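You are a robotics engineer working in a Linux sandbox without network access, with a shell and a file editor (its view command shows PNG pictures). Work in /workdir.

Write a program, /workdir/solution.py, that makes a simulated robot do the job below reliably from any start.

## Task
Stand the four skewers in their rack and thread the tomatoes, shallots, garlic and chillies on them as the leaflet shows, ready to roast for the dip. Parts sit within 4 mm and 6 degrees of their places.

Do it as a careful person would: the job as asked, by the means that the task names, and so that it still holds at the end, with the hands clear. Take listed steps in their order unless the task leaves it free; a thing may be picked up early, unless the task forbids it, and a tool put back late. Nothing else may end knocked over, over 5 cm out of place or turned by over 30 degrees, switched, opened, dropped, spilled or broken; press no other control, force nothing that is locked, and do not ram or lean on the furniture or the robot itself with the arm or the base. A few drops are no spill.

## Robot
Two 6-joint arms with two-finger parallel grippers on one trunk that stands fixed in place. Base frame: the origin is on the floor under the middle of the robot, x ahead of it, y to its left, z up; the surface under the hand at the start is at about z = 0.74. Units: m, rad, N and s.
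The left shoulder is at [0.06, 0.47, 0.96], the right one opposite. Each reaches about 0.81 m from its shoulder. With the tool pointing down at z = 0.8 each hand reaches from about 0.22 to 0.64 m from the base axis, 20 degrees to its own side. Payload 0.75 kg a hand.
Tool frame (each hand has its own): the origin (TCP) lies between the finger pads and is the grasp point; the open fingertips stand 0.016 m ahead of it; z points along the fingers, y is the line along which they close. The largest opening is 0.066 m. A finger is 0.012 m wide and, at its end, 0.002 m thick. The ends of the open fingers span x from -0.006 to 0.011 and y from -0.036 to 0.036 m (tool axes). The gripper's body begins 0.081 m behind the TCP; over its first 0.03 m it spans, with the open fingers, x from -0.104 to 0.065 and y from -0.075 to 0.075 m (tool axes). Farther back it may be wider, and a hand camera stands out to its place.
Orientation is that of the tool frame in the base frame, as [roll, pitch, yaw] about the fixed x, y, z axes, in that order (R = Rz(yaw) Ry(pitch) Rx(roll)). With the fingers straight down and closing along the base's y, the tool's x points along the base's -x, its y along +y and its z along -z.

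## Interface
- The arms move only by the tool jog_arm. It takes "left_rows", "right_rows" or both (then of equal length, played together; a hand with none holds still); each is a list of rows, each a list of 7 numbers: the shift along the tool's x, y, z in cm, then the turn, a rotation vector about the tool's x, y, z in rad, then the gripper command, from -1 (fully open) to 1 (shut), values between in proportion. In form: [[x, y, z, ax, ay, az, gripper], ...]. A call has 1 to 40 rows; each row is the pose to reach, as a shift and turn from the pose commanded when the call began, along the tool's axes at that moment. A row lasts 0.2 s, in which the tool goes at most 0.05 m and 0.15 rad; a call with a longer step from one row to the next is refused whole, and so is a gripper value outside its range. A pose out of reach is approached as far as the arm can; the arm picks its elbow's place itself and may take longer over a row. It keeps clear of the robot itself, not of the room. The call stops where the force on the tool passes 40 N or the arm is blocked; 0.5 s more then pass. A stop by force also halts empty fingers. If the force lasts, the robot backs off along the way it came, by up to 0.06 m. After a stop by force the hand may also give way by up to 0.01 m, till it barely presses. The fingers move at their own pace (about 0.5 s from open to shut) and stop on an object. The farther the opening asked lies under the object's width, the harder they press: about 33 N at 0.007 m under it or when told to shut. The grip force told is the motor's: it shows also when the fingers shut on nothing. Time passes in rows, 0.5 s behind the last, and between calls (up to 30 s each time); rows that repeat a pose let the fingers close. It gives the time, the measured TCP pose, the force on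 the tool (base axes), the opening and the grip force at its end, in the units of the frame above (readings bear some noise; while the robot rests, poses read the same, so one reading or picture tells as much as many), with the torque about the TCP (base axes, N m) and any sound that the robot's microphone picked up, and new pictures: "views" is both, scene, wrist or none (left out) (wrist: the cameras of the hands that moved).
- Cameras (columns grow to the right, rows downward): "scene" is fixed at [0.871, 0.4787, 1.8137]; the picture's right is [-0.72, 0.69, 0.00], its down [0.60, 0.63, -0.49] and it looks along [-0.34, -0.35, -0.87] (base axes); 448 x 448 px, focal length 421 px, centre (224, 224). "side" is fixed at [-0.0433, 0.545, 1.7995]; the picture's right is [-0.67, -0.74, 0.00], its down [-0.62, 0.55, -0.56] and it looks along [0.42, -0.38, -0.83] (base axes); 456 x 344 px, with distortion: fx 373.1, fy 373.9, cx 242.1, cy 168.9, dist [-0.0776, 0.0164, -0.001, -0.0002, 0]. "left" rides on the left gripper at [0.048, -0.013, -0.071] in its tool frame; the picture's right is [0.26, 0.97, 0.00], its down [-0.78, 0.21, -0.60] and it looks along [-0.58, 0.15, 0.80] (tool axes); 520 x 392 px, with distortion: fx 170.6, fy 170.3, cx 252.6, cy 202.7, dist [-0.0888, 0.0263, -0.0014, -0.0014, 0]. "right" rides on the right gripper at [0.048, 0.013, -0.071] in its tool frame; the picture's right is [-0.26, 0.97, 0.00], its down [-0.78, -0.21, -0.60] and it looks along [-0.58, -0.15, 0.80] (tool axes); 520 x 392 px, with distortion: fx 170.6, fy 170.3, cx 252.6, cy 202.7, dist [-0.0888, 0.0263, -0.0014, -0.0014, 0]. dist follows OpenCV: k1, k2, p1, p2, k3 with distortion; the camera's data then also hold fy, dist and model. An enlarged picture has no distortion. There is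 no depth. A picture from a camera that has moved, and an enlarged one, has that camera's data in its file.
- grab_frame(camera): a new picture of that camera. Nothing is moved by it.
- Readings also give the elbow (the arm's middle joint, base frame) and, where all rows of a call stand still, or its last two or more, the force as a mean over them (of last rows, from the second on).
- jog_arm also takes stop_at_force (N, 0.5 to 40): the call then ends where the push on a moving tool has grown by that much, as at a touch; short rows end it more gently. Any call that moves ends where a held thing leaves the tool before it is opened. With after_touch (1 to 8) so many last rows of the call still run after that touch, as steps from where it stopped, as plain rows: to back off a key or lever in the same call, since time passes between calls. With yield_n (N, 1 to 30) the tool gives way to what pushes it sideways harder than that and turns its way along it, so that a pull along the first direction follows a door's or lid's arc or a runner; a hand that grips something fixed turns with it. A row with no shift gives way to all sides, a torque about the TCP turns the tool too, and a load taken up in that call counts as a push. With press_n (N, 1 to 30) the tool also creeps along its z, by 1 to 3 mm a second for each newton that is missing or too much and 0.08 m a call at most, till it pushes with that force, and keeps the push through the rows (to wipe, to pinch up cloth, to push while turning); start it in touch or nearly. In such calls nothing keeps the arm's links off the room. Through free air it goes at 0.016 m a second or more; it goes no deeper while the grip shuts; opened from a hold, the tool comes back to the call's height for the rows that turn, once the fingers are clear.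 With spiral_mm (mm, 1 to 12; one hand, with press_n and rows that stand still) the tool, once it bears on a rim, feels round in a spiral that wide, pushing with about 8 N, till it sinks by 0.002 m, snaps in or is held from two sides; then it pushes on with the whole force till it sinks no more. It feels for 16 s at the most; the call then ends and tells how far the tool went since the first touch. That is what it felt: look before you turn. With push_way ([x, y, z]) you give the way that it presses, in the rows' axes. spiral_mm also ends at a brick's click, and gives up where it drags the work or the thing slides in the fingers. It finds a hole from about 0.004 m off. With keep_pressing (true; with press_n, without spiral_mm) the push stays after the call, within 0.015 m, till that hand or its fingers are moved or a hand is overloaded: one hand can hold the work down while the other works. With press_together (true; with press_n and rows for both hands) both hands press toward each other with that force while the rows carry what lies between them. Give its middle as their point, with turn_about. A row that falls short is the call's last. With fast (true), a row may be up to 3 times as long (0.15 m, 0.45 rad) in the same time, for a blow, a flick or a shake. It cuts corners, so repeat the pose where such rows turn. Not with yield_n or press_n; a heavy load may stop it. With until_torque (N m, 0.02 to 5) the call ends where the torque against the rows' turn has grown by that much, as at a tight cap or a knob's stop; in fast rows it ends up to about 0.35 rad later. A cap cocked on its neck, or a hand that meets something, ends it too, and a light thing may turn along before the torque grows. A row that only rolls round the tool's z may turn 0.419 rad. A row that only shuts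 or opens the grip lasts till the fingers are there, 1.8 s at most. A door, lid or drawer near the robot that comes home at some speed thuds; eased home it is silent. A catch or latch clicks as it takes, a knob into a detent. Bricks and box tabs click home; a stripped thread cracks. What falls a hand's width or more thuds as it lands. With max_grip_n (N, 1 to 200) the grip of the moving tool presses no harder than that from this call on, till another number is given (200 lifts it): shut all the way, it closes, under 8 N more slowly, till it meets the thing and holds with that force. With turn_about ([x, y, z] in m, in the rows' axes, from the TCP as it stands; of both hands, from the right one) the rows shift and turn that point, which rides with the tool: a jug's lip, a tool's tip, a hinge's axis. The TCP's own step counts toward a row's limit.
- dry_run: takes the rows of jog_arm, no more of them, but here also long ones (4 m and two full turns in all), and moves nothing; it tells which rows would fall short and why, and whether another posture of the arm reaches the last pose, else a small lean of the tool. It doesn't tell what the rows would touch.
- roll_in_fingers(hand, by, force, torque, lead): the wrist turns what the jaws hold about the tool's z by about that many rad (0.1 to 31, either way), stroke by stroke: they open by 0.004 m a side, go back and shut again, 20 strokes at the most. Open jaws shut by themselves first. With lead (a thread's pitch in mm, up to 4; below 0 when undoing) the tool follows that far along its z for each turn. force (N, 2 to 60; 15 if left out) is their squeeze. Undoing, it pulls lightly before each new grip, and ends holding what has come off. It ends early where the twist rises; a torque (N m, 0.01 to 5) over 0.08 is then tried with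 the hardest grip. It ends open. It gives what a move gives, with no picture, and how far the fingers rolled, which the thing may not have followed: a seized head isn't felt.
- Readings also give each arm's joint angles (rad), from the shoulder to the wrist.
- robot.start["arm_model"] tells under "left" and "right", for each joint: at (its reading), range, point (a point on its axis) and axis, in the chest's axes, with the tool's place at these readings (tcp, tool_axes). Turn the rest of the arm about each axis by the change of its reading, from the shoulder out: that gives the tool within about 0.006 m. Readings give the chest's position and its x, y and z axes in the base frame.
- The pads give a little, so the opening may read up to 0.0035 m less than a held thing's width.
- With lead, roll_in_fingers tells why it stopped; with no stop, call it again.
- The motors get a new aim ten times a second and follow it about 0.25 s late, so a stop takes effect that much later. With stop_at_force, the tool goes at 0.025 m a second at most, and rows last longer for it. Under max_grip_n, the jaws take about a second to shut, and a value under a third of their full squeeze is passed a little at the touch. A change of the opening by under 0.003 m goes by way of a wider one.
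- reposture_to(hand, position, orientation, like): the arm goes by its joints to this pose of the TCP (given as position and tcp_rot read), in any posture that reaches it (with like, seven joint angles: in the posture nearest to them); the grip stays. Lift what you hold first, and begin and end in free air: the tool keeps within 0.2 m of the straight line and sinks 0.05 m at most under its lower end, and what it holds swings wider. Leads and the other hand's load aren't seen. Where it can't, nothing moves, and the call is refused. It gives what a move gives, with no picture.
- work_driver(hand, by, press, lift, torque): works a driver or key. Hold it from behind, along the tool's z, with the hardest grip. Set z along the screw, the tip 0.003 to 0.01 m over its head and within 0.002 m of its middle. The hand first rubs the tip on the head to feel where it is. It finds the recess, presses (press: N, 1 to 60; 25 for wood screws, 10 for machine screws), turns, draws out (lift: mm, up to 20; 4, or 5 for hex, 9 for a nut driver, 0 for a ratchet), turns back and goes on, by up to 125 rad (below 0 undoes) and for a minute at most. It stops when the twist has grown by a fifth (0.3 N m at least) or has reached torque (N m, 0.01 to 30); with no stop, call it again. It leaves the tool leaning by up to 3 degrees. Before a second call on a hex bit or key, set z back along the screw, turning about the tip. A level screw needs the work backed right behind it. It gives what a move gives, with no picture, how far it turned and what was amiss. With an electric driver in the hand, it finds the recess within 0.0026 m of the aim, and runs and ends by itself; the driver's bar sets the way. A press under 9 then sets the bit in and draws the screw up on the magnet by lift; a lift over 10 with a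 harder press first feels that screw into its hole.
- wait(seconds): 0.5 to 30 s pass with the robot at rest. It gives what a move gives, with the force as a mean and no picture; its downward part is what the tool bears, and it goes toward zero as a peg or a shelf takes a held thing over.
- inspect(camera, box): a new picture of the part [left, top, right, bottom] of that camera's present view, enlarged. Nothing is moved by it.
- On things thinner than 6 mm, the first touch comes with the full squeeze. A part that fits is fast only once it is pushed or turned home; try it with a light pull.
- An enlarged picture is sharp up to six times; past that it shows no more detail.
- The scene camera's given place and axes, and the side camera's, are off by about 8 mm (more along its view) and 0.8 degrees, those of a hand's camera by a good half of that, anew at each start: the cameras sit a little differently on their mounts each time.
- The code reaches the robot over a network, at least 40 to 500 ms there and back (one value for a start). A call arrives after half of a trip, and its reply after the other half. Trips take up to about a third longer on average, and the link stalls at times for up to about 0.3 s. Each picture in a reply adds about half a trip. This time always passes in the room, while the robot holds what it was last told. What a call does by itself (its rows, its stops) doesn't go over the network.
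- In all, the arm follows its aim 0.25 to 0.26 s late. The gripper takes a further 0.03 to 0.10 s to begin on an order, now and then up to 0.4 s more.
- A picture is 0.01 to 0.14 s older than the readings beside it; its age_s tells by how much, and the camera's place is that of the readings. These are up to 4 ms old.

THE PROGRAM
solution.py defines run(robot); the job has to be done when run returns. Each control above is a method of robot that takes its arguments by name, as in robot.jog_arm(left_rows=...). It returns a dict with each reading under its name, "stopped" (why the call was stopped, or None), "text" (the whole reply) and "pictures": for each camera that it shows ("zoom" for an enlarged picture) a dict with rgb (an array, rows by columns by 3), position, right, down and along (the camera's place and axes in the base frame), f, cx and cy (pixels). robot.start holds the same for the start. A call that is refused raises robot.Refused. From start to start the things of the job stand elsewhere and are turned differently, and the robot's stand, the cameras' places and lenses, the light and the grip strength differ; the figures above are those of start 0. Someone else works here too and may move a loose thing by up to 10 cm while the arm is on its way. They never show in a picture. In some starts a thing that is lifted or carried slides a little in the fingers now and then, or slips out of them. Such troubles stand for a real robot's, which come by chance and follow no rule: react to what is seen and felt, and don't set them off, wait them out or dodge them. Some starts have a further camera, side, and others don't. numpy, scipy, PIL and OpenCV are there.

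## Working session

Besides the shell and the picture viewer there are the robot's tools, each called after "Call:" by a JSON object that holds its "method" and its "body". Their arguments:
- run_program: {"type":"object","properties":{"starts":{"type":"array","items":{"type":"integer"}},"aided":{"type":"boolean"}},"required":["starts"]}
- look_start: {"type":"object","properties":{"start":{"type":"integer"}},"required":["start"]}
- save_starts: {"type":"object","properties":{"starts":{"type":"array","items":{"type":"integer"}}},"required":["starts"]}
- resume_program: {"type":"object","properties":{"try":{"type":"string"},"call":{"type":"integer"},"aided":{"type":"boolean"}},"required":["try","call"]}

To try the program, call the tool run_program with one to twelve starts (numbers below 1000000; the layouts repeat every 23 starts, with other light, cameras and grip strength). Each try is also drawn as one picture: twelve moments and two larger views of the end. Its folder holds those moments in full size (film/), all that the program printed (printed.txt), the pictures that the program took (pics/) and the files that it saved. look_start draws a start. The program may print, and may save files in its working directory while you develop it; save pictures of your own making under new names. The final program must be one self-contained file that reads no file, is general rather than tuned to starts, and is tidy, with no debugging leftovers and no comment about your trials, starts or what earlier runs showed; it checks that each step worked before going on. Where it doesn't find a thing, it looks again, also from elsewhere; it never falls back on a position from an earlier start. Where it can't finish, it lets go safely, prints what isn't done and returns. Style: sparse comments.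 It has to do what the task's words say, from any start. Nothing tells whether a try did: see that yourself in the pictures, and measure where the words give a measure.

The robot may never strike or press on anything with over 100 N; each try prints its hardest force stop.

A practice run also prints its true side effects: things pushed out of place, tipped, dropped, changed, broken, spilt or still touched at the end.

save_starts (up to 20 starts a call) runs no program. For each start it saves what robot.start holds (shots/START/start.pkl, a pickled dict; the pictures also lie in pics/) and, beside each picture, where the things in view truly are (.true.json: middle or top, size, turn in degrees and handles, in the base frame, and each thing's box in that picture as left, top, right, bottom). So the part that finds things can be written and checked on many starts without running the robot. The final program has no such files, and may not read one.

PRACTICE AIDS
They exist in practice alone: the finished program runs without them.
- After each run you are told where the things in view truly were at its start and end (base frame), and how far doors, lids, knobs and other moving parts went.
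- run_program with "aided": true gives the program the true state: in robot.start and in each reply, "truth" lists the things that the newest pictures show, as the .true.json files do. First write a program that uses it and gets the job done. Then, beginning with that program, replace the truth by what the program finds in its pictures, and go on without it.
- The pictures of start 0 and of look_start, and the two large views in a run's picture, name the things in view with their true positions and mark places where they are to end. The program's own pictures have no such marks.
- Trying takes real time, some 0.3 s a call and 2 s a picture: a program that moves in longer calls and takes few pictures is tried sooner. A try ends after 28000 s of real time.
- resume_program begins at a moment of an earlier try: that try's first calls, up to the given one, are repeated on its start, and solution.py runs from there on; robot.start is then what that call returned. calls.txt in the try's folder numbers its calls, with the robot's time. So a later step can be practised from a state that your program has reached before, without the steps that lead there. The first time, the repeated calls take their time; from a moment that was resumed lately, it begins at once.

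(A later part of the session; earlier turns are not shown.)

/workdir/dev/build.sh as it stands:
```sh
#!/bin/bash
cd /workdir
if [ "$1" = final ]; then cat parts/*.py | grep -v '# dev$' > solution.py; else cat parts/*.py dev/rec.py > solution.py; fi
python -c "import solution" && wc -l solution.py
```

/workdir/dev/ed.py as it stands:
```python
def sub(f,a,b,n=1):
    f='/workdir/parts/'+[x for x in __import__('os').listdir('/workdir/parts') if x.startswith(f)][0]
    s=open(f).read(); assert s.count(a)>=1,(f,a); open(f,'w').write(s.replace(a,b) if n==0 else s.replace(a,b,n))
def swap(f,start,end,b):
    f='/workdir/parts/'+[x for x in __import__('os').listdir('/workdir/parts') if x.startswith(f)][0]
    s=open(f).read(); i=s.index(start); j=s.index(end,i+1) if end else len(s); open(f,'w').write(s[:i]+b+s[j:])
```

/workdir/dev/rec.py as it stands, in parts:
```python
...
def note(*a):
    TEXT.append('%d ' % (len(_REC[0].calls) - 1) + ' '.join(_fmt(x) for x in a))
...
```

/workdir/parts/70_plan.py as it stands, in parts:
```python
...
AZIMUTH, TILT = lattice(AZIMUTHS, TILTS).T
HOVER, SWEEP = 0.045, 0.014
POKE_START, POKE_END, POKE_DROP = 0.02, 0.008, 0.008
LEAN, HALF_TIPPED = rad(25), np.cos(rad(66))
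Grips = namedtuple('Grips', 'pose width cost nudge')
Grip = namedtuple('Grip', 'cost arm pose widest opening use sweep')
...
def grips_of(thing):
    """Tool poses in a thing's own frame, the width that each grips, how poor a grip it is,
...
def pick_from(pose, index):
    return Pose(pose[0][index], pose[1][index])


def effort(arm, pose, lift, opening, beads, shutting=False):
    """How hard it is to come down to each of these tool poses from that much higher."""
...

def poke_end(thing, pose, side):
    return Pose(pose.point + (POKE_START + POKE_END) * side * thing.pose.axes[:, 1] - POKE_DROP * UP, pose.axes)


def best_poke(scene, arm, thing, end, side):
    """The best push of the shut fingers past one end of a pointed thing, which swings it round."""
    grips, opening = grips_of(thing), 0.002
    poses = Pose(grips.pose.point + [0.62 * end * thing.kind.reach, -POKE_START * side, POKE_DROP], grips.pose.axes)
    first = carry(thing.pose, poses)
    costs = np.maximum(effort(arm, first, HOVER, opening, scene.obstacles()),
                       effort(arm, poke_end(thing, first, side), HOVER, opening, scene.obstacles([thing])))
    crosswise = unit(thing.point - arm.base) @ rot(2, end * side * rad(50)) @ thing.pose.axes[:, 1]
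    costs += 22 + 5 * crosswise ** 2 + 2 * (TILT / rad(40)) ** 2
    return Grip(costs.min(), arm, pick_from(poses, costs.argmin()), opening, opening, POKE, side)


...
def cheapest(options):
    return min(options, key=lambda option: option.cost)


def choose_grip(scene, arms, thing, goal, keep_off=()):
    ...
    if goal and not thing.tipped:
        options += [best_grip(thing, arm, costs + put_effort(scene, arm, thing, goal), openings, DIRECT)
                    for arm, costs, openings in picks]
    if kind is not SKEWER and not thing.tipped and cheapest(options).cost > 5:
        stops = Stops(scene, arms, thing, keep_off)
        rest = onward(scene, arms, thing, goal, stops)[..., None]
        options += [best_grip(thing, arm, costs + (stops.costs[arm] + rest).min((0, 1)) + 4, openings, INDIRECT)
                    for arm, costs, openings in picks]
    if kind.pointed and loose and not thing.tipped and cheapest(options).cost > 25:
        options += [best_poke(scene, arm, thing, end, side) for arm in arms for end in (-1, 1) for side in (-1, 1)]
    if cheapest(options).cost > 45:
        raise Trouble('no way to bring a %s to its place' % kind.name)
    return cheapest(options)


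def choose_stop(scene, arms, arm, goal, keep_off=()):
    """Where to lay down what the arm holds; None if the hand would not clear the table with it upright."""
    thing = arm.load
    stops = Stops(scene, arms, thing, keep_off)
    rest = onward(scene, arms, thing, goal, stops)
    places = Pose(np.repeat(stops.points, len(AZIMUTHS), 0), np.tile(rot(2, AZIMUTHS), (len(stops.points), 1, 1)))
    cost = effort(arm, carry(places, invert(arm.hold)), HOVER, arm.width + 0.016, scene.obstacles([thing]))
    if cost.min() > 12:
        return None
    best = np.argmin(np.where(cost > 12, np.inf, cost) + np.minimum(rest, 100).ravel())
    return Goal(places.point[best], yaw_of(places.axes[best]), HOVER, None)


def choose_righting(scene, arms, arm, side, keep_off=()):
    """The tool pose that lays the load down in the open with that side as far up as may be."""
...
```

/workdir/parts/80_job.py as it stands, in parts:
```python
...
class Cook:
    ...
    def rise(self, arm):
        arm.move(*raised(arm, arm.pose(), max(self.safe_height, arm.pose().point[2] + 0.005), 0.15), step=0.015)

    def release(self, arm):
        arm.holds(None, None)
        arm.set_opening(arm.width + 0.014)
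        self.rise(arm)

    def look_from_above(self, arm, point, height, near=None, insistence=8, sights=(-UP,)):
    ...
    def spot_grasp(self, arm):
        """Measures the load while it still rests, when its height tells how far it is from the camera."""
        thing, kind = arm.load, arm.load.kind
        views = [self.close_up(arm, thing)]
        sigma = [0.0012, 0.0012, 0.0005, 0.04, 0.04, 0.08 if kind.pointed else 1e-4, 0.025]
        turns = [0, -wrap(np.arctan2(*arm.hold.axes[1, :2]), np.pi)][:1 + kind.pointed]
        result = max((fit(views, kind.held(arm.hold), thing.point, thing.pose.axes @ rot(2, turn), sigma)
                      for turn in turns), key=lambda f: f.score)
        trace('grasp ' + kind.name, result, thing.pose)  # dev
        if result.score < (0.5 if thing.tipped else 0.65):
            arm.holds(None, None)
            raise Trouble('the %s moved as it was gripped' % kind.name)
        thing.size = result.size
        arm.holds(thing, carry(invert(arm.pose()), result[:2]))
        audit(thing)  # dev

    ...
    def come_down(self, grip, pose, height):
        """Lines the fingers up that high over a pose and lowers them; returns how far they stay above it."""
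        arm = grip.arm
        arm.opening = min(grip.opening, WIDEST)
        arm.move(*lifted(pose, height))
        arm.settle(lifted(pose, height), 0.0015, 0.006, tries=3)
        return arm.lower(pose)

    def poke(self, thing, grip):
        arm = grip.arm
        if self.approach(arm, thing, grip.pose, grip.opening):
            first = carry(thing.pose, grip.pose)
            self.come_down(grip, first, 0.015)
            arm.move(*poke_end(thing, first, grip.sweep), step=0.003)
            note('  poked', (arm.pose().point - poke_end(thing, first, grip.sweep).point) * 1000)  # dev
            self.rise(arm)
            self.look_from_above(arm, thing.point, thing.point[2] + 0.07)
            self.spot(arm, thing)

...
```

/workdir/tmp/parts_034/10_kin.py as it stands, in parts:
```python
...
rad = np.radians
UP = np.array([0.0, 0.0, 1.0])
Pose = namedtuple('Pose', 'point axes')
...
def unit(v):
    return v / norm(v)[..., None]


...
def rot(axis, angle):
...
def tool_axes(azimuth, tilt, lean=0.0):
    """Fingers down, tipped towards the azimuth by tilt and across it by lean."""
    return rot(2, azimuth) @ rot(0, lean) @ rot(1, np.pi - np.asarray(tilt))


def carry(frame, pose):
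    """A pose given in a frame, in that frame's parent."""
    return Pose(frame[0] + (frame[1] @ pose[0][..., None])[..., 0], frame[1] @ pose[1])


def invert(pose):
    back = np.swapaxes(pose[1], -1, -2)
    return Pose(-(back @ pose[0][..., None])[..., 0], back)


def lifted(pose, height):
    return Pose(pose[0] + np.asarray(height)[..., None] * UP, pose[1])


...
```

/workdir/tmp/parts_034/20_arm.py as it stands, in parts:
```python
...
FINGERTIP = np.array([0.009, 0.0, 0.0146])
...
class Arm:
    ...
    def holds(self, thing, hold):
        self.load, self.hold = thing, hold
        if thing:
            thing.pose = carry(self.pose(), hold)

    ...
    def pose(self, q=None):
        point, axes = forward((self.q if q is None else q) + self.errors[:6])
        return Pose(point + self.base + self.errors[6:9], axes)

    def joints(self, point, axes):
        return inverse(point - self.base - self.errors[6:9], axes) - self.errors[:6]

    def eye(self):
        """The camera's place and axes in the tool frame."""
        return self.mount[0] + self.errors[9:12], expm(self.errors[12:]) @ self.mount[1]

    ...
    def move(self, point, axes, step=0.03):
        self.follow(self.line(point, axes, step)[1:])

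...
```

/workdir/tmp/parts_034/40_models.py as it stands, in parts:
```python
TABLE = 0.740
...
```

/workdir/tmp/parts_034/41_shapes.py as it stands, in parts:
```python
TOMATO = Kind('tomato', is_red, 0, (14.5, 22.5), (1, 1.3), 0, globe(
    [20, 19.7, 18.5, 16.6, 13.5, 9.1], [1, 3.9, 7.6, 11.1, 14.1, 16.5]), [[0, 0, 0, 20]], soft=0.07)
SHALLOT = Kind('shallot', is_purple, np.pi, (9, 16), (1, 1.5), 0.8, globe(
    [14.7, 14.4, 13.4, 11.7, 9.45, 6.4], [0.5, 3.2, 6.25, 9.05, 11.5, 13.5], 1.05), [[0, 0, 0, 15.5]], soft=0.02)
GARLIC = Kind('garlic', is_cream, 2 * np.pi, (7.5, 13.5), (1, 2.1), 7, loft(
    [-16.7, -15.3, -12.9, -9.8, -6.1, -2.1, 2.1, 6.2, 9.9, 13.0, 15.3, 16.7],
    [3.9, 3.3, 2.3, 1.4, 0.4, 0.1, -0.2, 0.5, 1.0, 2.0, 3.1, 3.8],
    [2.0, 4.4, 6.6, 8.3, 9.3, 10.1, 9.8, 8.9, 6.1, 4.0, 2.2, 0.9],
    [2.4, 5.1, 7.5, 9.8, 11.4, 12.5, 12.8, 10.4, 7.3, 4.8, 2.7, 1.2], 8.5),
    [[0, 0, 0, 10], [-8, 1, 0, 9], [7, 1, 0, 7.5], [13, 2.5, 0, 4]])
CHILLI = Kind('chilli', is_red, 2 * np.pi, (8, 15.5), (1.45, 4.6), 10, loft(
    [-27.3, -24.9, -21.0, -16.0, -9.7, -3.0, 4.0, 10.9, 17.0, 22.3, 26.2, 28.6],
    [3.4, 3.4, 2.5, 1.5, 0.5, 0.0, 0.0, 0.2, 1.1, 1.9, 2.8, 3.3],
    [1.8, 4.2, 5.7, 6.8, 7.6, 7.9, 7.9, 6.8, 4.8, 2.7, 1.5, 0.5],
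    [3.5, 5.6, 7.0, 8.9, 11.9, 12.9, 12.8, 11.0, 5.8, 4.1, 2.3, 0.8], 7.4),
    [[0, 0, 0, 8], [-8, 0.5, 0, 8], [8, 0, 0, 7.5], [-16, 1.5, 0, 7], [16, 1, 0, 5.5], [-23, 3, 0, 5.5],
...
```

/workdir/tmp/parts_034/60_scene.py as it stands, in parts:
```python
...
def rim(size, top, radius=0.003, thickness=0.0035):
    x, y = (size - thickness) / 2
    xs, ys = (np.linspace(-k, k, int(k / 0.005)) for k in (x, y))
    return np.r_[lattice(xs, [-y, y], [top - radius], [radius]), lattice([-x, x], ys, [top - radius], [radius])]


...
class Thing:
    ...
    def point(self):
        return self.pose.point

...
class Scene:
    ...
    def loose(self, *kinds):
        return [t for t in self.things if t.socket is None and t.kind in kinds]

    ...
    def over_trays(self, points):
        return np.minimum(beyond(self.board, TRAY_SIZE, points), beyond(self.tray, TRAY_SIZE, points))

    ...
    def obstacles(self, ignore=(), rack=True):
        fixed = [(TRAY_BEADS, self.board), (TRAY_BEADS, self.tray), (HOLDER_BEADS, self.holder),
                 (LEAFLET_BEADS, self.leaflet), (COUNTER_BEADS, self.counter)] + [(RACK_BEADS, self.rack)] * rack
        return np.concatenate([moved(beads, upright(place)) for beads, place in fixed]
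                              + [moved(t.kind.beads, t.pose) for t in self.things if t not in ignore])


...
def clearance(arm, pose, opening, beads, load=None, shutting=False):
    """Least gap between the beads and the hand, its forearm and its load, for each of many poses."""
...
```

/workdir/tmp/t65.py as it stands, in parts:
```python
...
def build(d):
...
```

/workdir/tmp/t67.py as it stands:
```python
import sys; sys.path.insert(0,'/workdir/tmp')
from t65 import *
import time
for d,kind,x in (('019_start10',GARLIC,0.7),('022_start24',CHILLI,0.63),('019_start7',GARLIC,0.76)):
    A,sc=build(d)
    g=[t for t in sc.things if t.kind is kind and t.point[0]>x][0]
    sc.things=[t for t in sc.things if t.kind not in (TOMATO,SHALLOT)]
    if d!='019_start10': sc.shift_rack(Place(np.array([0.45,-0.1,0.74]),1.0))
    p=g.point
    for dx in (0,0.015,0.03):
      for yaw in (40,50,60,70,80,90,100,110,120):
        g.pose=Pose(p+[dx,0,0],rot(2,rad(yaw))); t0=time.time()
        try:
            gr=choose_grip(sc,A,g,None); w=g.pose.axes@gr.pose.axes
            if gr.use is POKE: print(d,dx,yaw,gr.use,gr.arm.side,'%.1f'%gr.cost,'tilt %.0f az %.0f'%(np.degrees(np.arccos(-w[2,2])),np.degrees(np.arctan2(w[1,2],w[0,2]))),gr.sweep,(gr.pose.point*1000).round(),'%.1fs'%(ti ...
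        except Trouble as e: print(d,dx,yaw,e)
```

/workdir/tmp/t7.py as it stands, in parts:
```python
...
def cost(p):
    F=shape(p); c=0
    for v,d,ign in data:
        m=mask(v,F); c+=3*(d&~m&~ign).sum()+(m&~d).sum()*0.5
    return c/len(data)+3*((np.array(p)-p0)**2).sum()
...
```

```bash
cd /workdir && python - <<'E'
import sys; sys.path.insert(0,'dev')
from ed import *
sub('80','''        if result.score < (0.5 if thing.tipped else 0.65):
''','''        behind_rim = views[0].point[2] < TABLE + 0.052
        if result.score < (0.5 if thing.tipped or behind_rim else 0.65):
''')
sub('80','behind_rim = views','grazing = views'); sub('80','or behind_rim else','or grazing else')
swap('70','''    crosswise = unit(thing.point''','''    return Grip(costs.min(), arm, pick_from(poses''','''    outward = unit(thing.point - arm.base)
    crosswise = outward @ rot(2, end * side * rad(30)) @ thing.pose.axes[:, 1]
    costs += 12 * crosswise ** 2 + 4 * (1 + side * outward @ thing.pose.axes[:, 1]) + 2 * (TILT / rad(40)) ** 2
''')
sub('70','''    if kind.pointed and loose and not thing.tipped and cheapest(options).cost > 25:
''','''    if cheapest(options).cost > HOPELESS and kind.pointed and loose and not thing.tipped:
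''')
sub('70','''    if cheapest(options).cost > 45:
''','''    if cheapest(options).cost > HOPELESS:
''')
sub('70','''LEAN, HALF_TIPPED =''','''# Efforts at which the hand would touch something, and at which a grip is not worth trying.
TOUCHING, HOPELESS = 12, 45
LEAN, HALF_TIPPED =''')
sub('70','''    if cost.min() > 12:
        return None
    best = np.argmin(np.where(cost > 12, np.inf, cost)''','''    if cost.min() > TOUCHING:
        return None
    best = np.argmin(np.where(cost > TOUCHING, np.inf, cost)''')
E
dev/build.sh && python tmp/t67.py | grep -v "0.03 " | cut -c1-90; cat > tmp/t69.py <<'E'
import sys; sys.path.insert(0,'/workdir/tmp')
from t65 import *
A,sc=build('019_start10'); arm=A[0]
sc.things=[t for t in sc.things if t.kind not in (TOMATO,SHALLOT)]
for kind in (CHILLI,GARLIC):
  g=sc.loose(kind)[0]
  for tilt in (-100,-70,-50,-35,-12,20,42,50,56,62,75,100,130):
    axes=tool_axes(0.0,rad(tilt)); pose=Pose(-axes@[0.003,0,0.012],axes)
    arm.q=arm.joints(np.array([0.45,0.2,0.9]),tool_axes(0.0,0.3)); arm.width=0.016
    arm.holds(g,invert(pose))
    stop=choose_stop(sc,A,arm,None); s=''
    if not stop:
        p=choose_righting(sc,A,arm,UP); own=carry(p,arm.hold)
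        falling=np.cross(own.axes@UP,UP)
        s='righting: tool tilt %.0f z %.3f, piece tilt %.0f, gap %.0f mm, toppling %s'%(np.degrees(np.arccos(-p.axes[2,2])),p.point[2],np.degrees(np.arccos(own.axes[2,2])),1000*clearance(arm,Pose(p.point[None],p.axes[None]),0.026,sc.obstacles([g]))[0],abs(falling@own.axes[:,0])>0.3)
    print(kind.name,tilt,'stop' if stop else s)
E
python tmp/t69.py
```

```text
2538 solution.py
019_start10 0 70 poke left 13.7 tilt 50 az 0 1 [  9. -14.  19.] 0.7s
019_start10 0 80 poke left 16.9 tilt 50 az -20 1 [ 12. -14.  19.] 0.7s
019_start10 0.015 60 poke left 19.6 tilt 50 az -10 -1 [ 9. 26. 19.] 0.7s
019_start10 0.015 70 poke left 20.5 tilt 50 az -10 -1 [10. 26. 19.] 0.7s
019_start10 0.015 80 poke left 20.3 tilt 50 az -20 -1 [-10.  26.  19.] 0.7s
019_start10 0.015 90 poke left 19.4 tilt 50 az -20 -1 [-9. 26. 19.] 0.7s
022_start24 0 50 poke left 11.5 tilt 50 az -50 1 [-17. -14.  20.] 0.9s
022_start24 0 60 poke left 11.4 tilt 50 az -20 1 [ 17. -14.  20.] 0.9s
022_start24 0.015 50 poke left 19.4 tilt 50 az -30 -1 [17. 26. 20.] 0.9s
022_start24 0.015 60 poke left 19.5 tilt 50 az -40 -1 [-17.  26.  20.] 0.8s
022_start24 0.015 70 poke left 11.2 tilt 50 az -30 1 [ 19. -14.  20.] 0.8s
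019_start7 0 90 poke left 15.2 tilt 50 az 10 1 [-12. -14.  19.] 0.7s
019_start7 0 100 poke left 16.6 tilt 50 az 10 1 [-11. -14.  19.] 0.8s
019_start7 0 110 poke left 16.3 tilt 50 az 10 1 [ 12. -14.  19.] 0.7s
019_start7 0.015 80 no way to bring a garlic to its place
019_start7 0.015 90 no way to bring a garlic to its place
019_start7 0.015 100 no way to bring a garlic to its place
019_start7 0.015 110 no way to bring a garlic to its place
019_start7 0.015 120 no way to bring a garlic to its place
chilli -100 righting: tool tilt 35 z 0.774, piece tilt 65, gap 35 mm, toppling False
chilli -70 righting: tool tilt 35 z 0.767, piece tilt 35, gap 28 mm, toppling False
chilli -50 righting: tool tilt 35 z 0.760, piece tilt 16, gap 21 mm, toppling False
chilli -35 stop
chilli -12 stop
chilli 20 stop
chilli 42 stop
chilli 50 stop
chilli 56 righting: tool tilt 45 z 0.760, piece tilt 12, gap 9 mm, toppling False
chilli 62 righting: tool tilt 45 z 0.761, piece tilt 18, gap 9 mm, toppling False
chilli 75 righting: tool tilt 45 z 0.766, piece tilt 30, gap 14 mm, toppling False
chilli 100 righting: tool tilt 46 z 0.773, piece tilt 56, gap 19 mm, toppling False
chilli 130 righting: tool tilt 48 z 0.776, piece tilt 85, gap 15 mm, toppling True
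garlic -100 righting: tool tilt 35 z 0.764, piece tilt 65, gap 25 mm, toppling False
garlic -70 righting: tool tilt 35 z 0.761, piece tilt 35, gap 23 mm, toppling False
garlic -50 righting: tool tilt 35 z 0.759, piece tilt 16, gap 20 mm, toppling False
garlic -35 stop
garlic -12 stop
garlic 20 stop
garlic 42 stop
garlic 50 stop
garlic 56 righting: tool tilt 45 z 0.760, piece tilt 11, gap 12 mm, toppling False
garlic 62 righting: tool tilt 45 z 0.761, piece tilt 17, gap 12 mm, toppling False
garlic 75 righting: tool tilt 45 z 0.762, piece tilt 30, gap 10 mm, toppling False
garlic 100 righting: tool tilt 45 z 0.765, piece tilt 55, gap 14 mm, toppling False
garlic 130 righting: tool tilt 48 z 0.765, piece tilt 85, gap 4 mm, toppling True
```

```bash
cd /workdir && python - <<'E'
import sys; sys.path.insert(0,'dev')
from ed import *
sub('70',"HOVER, SWEEP = 0.045, 0.014\nPOKE_START, POKE_END, POKE_DROP = 0.02, 0.008, 0.008\n","HOVER, SWEEP = 0.045, 0.014\n")
swap('70','def poke_end(','''    outward = unit(thing.point''','''def poke_start(scene, thing, pose, side):
    """Where a poke that ends at this pose begins; higher, if that is over a tray's rim."""
    way = 0.028 * side * thing.pose.axes[:, 1]
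    at_rim = np.abs(scene.over_trays(carry(pose, (FINGERTIP, np.eye(3))).point - way)) < 0.014
    return lifted(Pose(pose.point - way, pose.axes), 0.008 * at_rim)


def best_poke(scene, arm, thing, end, side):
    """The best push of the shut fingers past one end of a pointed thing, which swings it round."""
    grips, opening = grips_of(thing), 0.002
    poses = Pose(grips.pose.point + [0.62 * end * thing.kind.reach, 0.008 * side, 0], grips.pose.axes)
    last = carry(thing.pose, poses)
    costs = np.maximum(effort(arm, poke_start(scene, thing, last, side), HOVER, opening, scene.obstacles()),
                       effort(arm, last, HOVER, opening, scene.obstacles([thing])))
''')
swap('80','''            first = carry(thing.pose, grip.pose)
            self.come_down(grip, first, 0.015)''','''            self.rise(arm)
            self.look_from_above''','''            last = carry(thing.pose, grip.pose)
            self.come_down(grip, poke_start(self.scene, thing, last, grip.sweep), 0.02)
            arm.move(*last, step=0.003)
            note('  poked', (arm.pose().point - last.point) * 1000)  # dev
''')
E
dev/build.sh && sed -i 's/for yaw in (40,50,60,70,80,90,100,110,120)/for yaw in (50,60,70,80,90,100,110,-130,-120,-110,-100,-90,-80)/; s/(0,0.015,0.03)/(0,0.012)/' tmp/t67.py && python tmp/t67.py | cut -c1-90; sed -n '/    def poke/,/    def take/p' parts/80_job.py; python - <<'E'
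import sys; sys.path.insert(0,'/workdir/tmp')
from t65 import *
A,sc=build('019_start10'); g=sc.loose(GARLIC)[0]
print(poke_start(sc,g,carry(g.pose,pick_from(grips_of(g).pose,3)),1))
E
```

```text
2540 solution.py
019_start10 0 70 poke left 18.5 tilt 42 az -10 -1 [10. -4. 12.] 0.7s
019_start10 0 80 poke left 20.5 tilt 42 az -10 -1 [11. -4. 12.] 0.7s
019_start10 0 -110 poke left 18.5 tilt 42 az -10 1 [-10.   4.  12.] 0.7s
019_start10 0 -100 poke left 20.5 tilt 42 az -10 1 [-11.   4.  12.] 0.7s
019_start10 0.012 70 poke left 20.2 tilt 50 az -10 -1 [10. -2. 11.] 0.7s
019_start10 0.012 80 poke left 23.4 tilt 50 az -10 -1 [11. -2. 11.] 0.7s
019_start10 0.012 -110 poke left 20.2 tilt 50 az -10 1 [-10.   2.  11.] 0.7s
019_start10 0.012 -100 poke left 23.4 tilt 50 az -10 1 [-11.   2.  11.] 0.7s
022_start24 0 50 poke left 18.5 tilt 42 az -30 -1 [17. -4. 13.] 0.8s
022_start24 0 60 poke left 19.1 tilt 42 az -30 -1 [-18.  -4.  13.] 0.8s
022_start24 0 -130 poke left 18.5 tilt 42 az -30 1 [-17.   4.  13.] 0.8s
022_start24 0 -120 poke left 18.1 tilt 42 az -40 1 [17.  4. 13.] 0.8s
022_start24 0.012 50 poke left 19.4 tilt 50 az -40 -1 [18. -2. 12.] 0.8s
022_start24 0.012 60 poke left 19.8 tilt 50 az -30 -1 [-18.  -2.  12.] 0.8s
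022_start24 0.012 -130 poke left 19.4 tilt 50 az -40 1 [-18.   2.  12.] 0.8s
022_start24 0.012 -120 poke left 19.6 tilt 50 az -30 1 [18.  2. 12.] 0.8s
019_start7 0 90 poke left 18.4 tilt 50 az 20 -1 [ 9. -2. 11.] 0.7s
019_start7 0 100 poke left 20.4 tilt 50 az -0 -1 [12. -2. 11.] 0.7s
019_start7 0 110 poke left 21.7 tilt 50 az 0 -1 [13. -2. 11.] 0.7s
019_start7 0 -90 poke left 18.7 tilt 50 az 10 1 [-10.   2.  11.] 0.7s
019_start7 0 -80 poke left 20.4 tilt 50 az 0 1 [-12.   2.  11.] 0.7s
019_start7 0.012 80 poke left 26.2 tilt 50 az 10 -1 [-13.  -2.  11.] 0.7s
019_start7 0.012 90 no way to bring a garlic to its place
019_start7 0.012 100 no way to bring a garlic to its place
019_start7 0.012 110 no way to bring a garlic to its place
019_start7 0.012 -100 poke left 24.4 tilt 50 az 10 1 [13.  2. 11.] 0.7s
019_start7 0.012 -90 no way to bring a garlic to its place
019_start7 0.012 -80 no way to bring a garlic to its place
    def poke(self, thing, grip):
        arm = grip.arm
        if self.approach(arm, thing, grip.pose, grip.opening):
            last = carry(thing.pose, grip.pose)
            self.come_down(grip, poke_start(self.scene, thing, last, grip.sweep), 0.02)
            arm.move(*last, step=0.003)
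            note('  poked', (arm.pose().point - last.point) * 1000)  # dev
            self.rise(arm)
            self.look_from_above(arm, thing.point, thing.point[2] + 0.07)
            self.spot(arm, thing)

    def take(self, thing, grip):
Pose(point=array([0.6374, 0.3019, 0.7649]), axes=array([[-0.5357, -0.8222,  0.1926],
       [-0.7736,  0.5692,  0.2785],
       [-0.3386,  0.0002, -0.9409]]))
```

```bash
cd /workdir && dev/build.sh final && python dev/lint.py; cp solution.py tmp/final_037.py; cp -r parts tmp/parts_037; diff tmp/final_034.py solution.py | grep -c '^[<>]'; awk 'length>120' solution.py | wc -l
```

```text
2444 solution.py
unused globals ['run']
unused attrs []
unused in is_red {'light'}
unused in is_purple {'light'}
unused in is_cream {'light'}
unused in is_green {'b', 'light'}
unused in is_wood {'light'}
unused in is_brown {'light'}
unused in is_grey {'light'}
unused in find_trays {'b', 'a'}
unused in find_leaflet {'b', 'a'}
unused in held {'hold'}
unused in lines {'b', 'a'}
undefined {'guard', 'disc'}
comments: ['# Arm kinematics, from the shoulder.', '# Joint friction and sag, in rad at a typical load.', '# The shoulder and the elbow stick the most, so they are used last.', '# Colour tests: each takes redness, yellowness and lightness, and gives 0 to 1.', "# A finger's two convex pieces in the tool frame, with y from its pad.", "# Sizes of the fixtures, and the angle from the rack's length at which the leaflet shows the tips.", "# An arm's errors: joint offsets, shift of its base, shift and turn of its camera.", '# Obstacles are sets of beads: x, y, z, radius.', '# The kitchen counter beside the table, from its top corner; that corner as reckoned from the tray.', '# Efforts at which the hand would touch something, and at which a grip is not worth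 trying.', '# Tool poses of the tour over the table: x, y, z, azimuth, tilt, lean.', '# What a load was taken up for; limit is the most effort at which it still goes straight to its socket.', '# Moving about', '# Taking stock', '# Measuring', '# Handling', '# The lower finger slides out from under it while the upper one draws its top over.', '# Postures in which something went wrong are shunned until the job has got further.']
83
0
```

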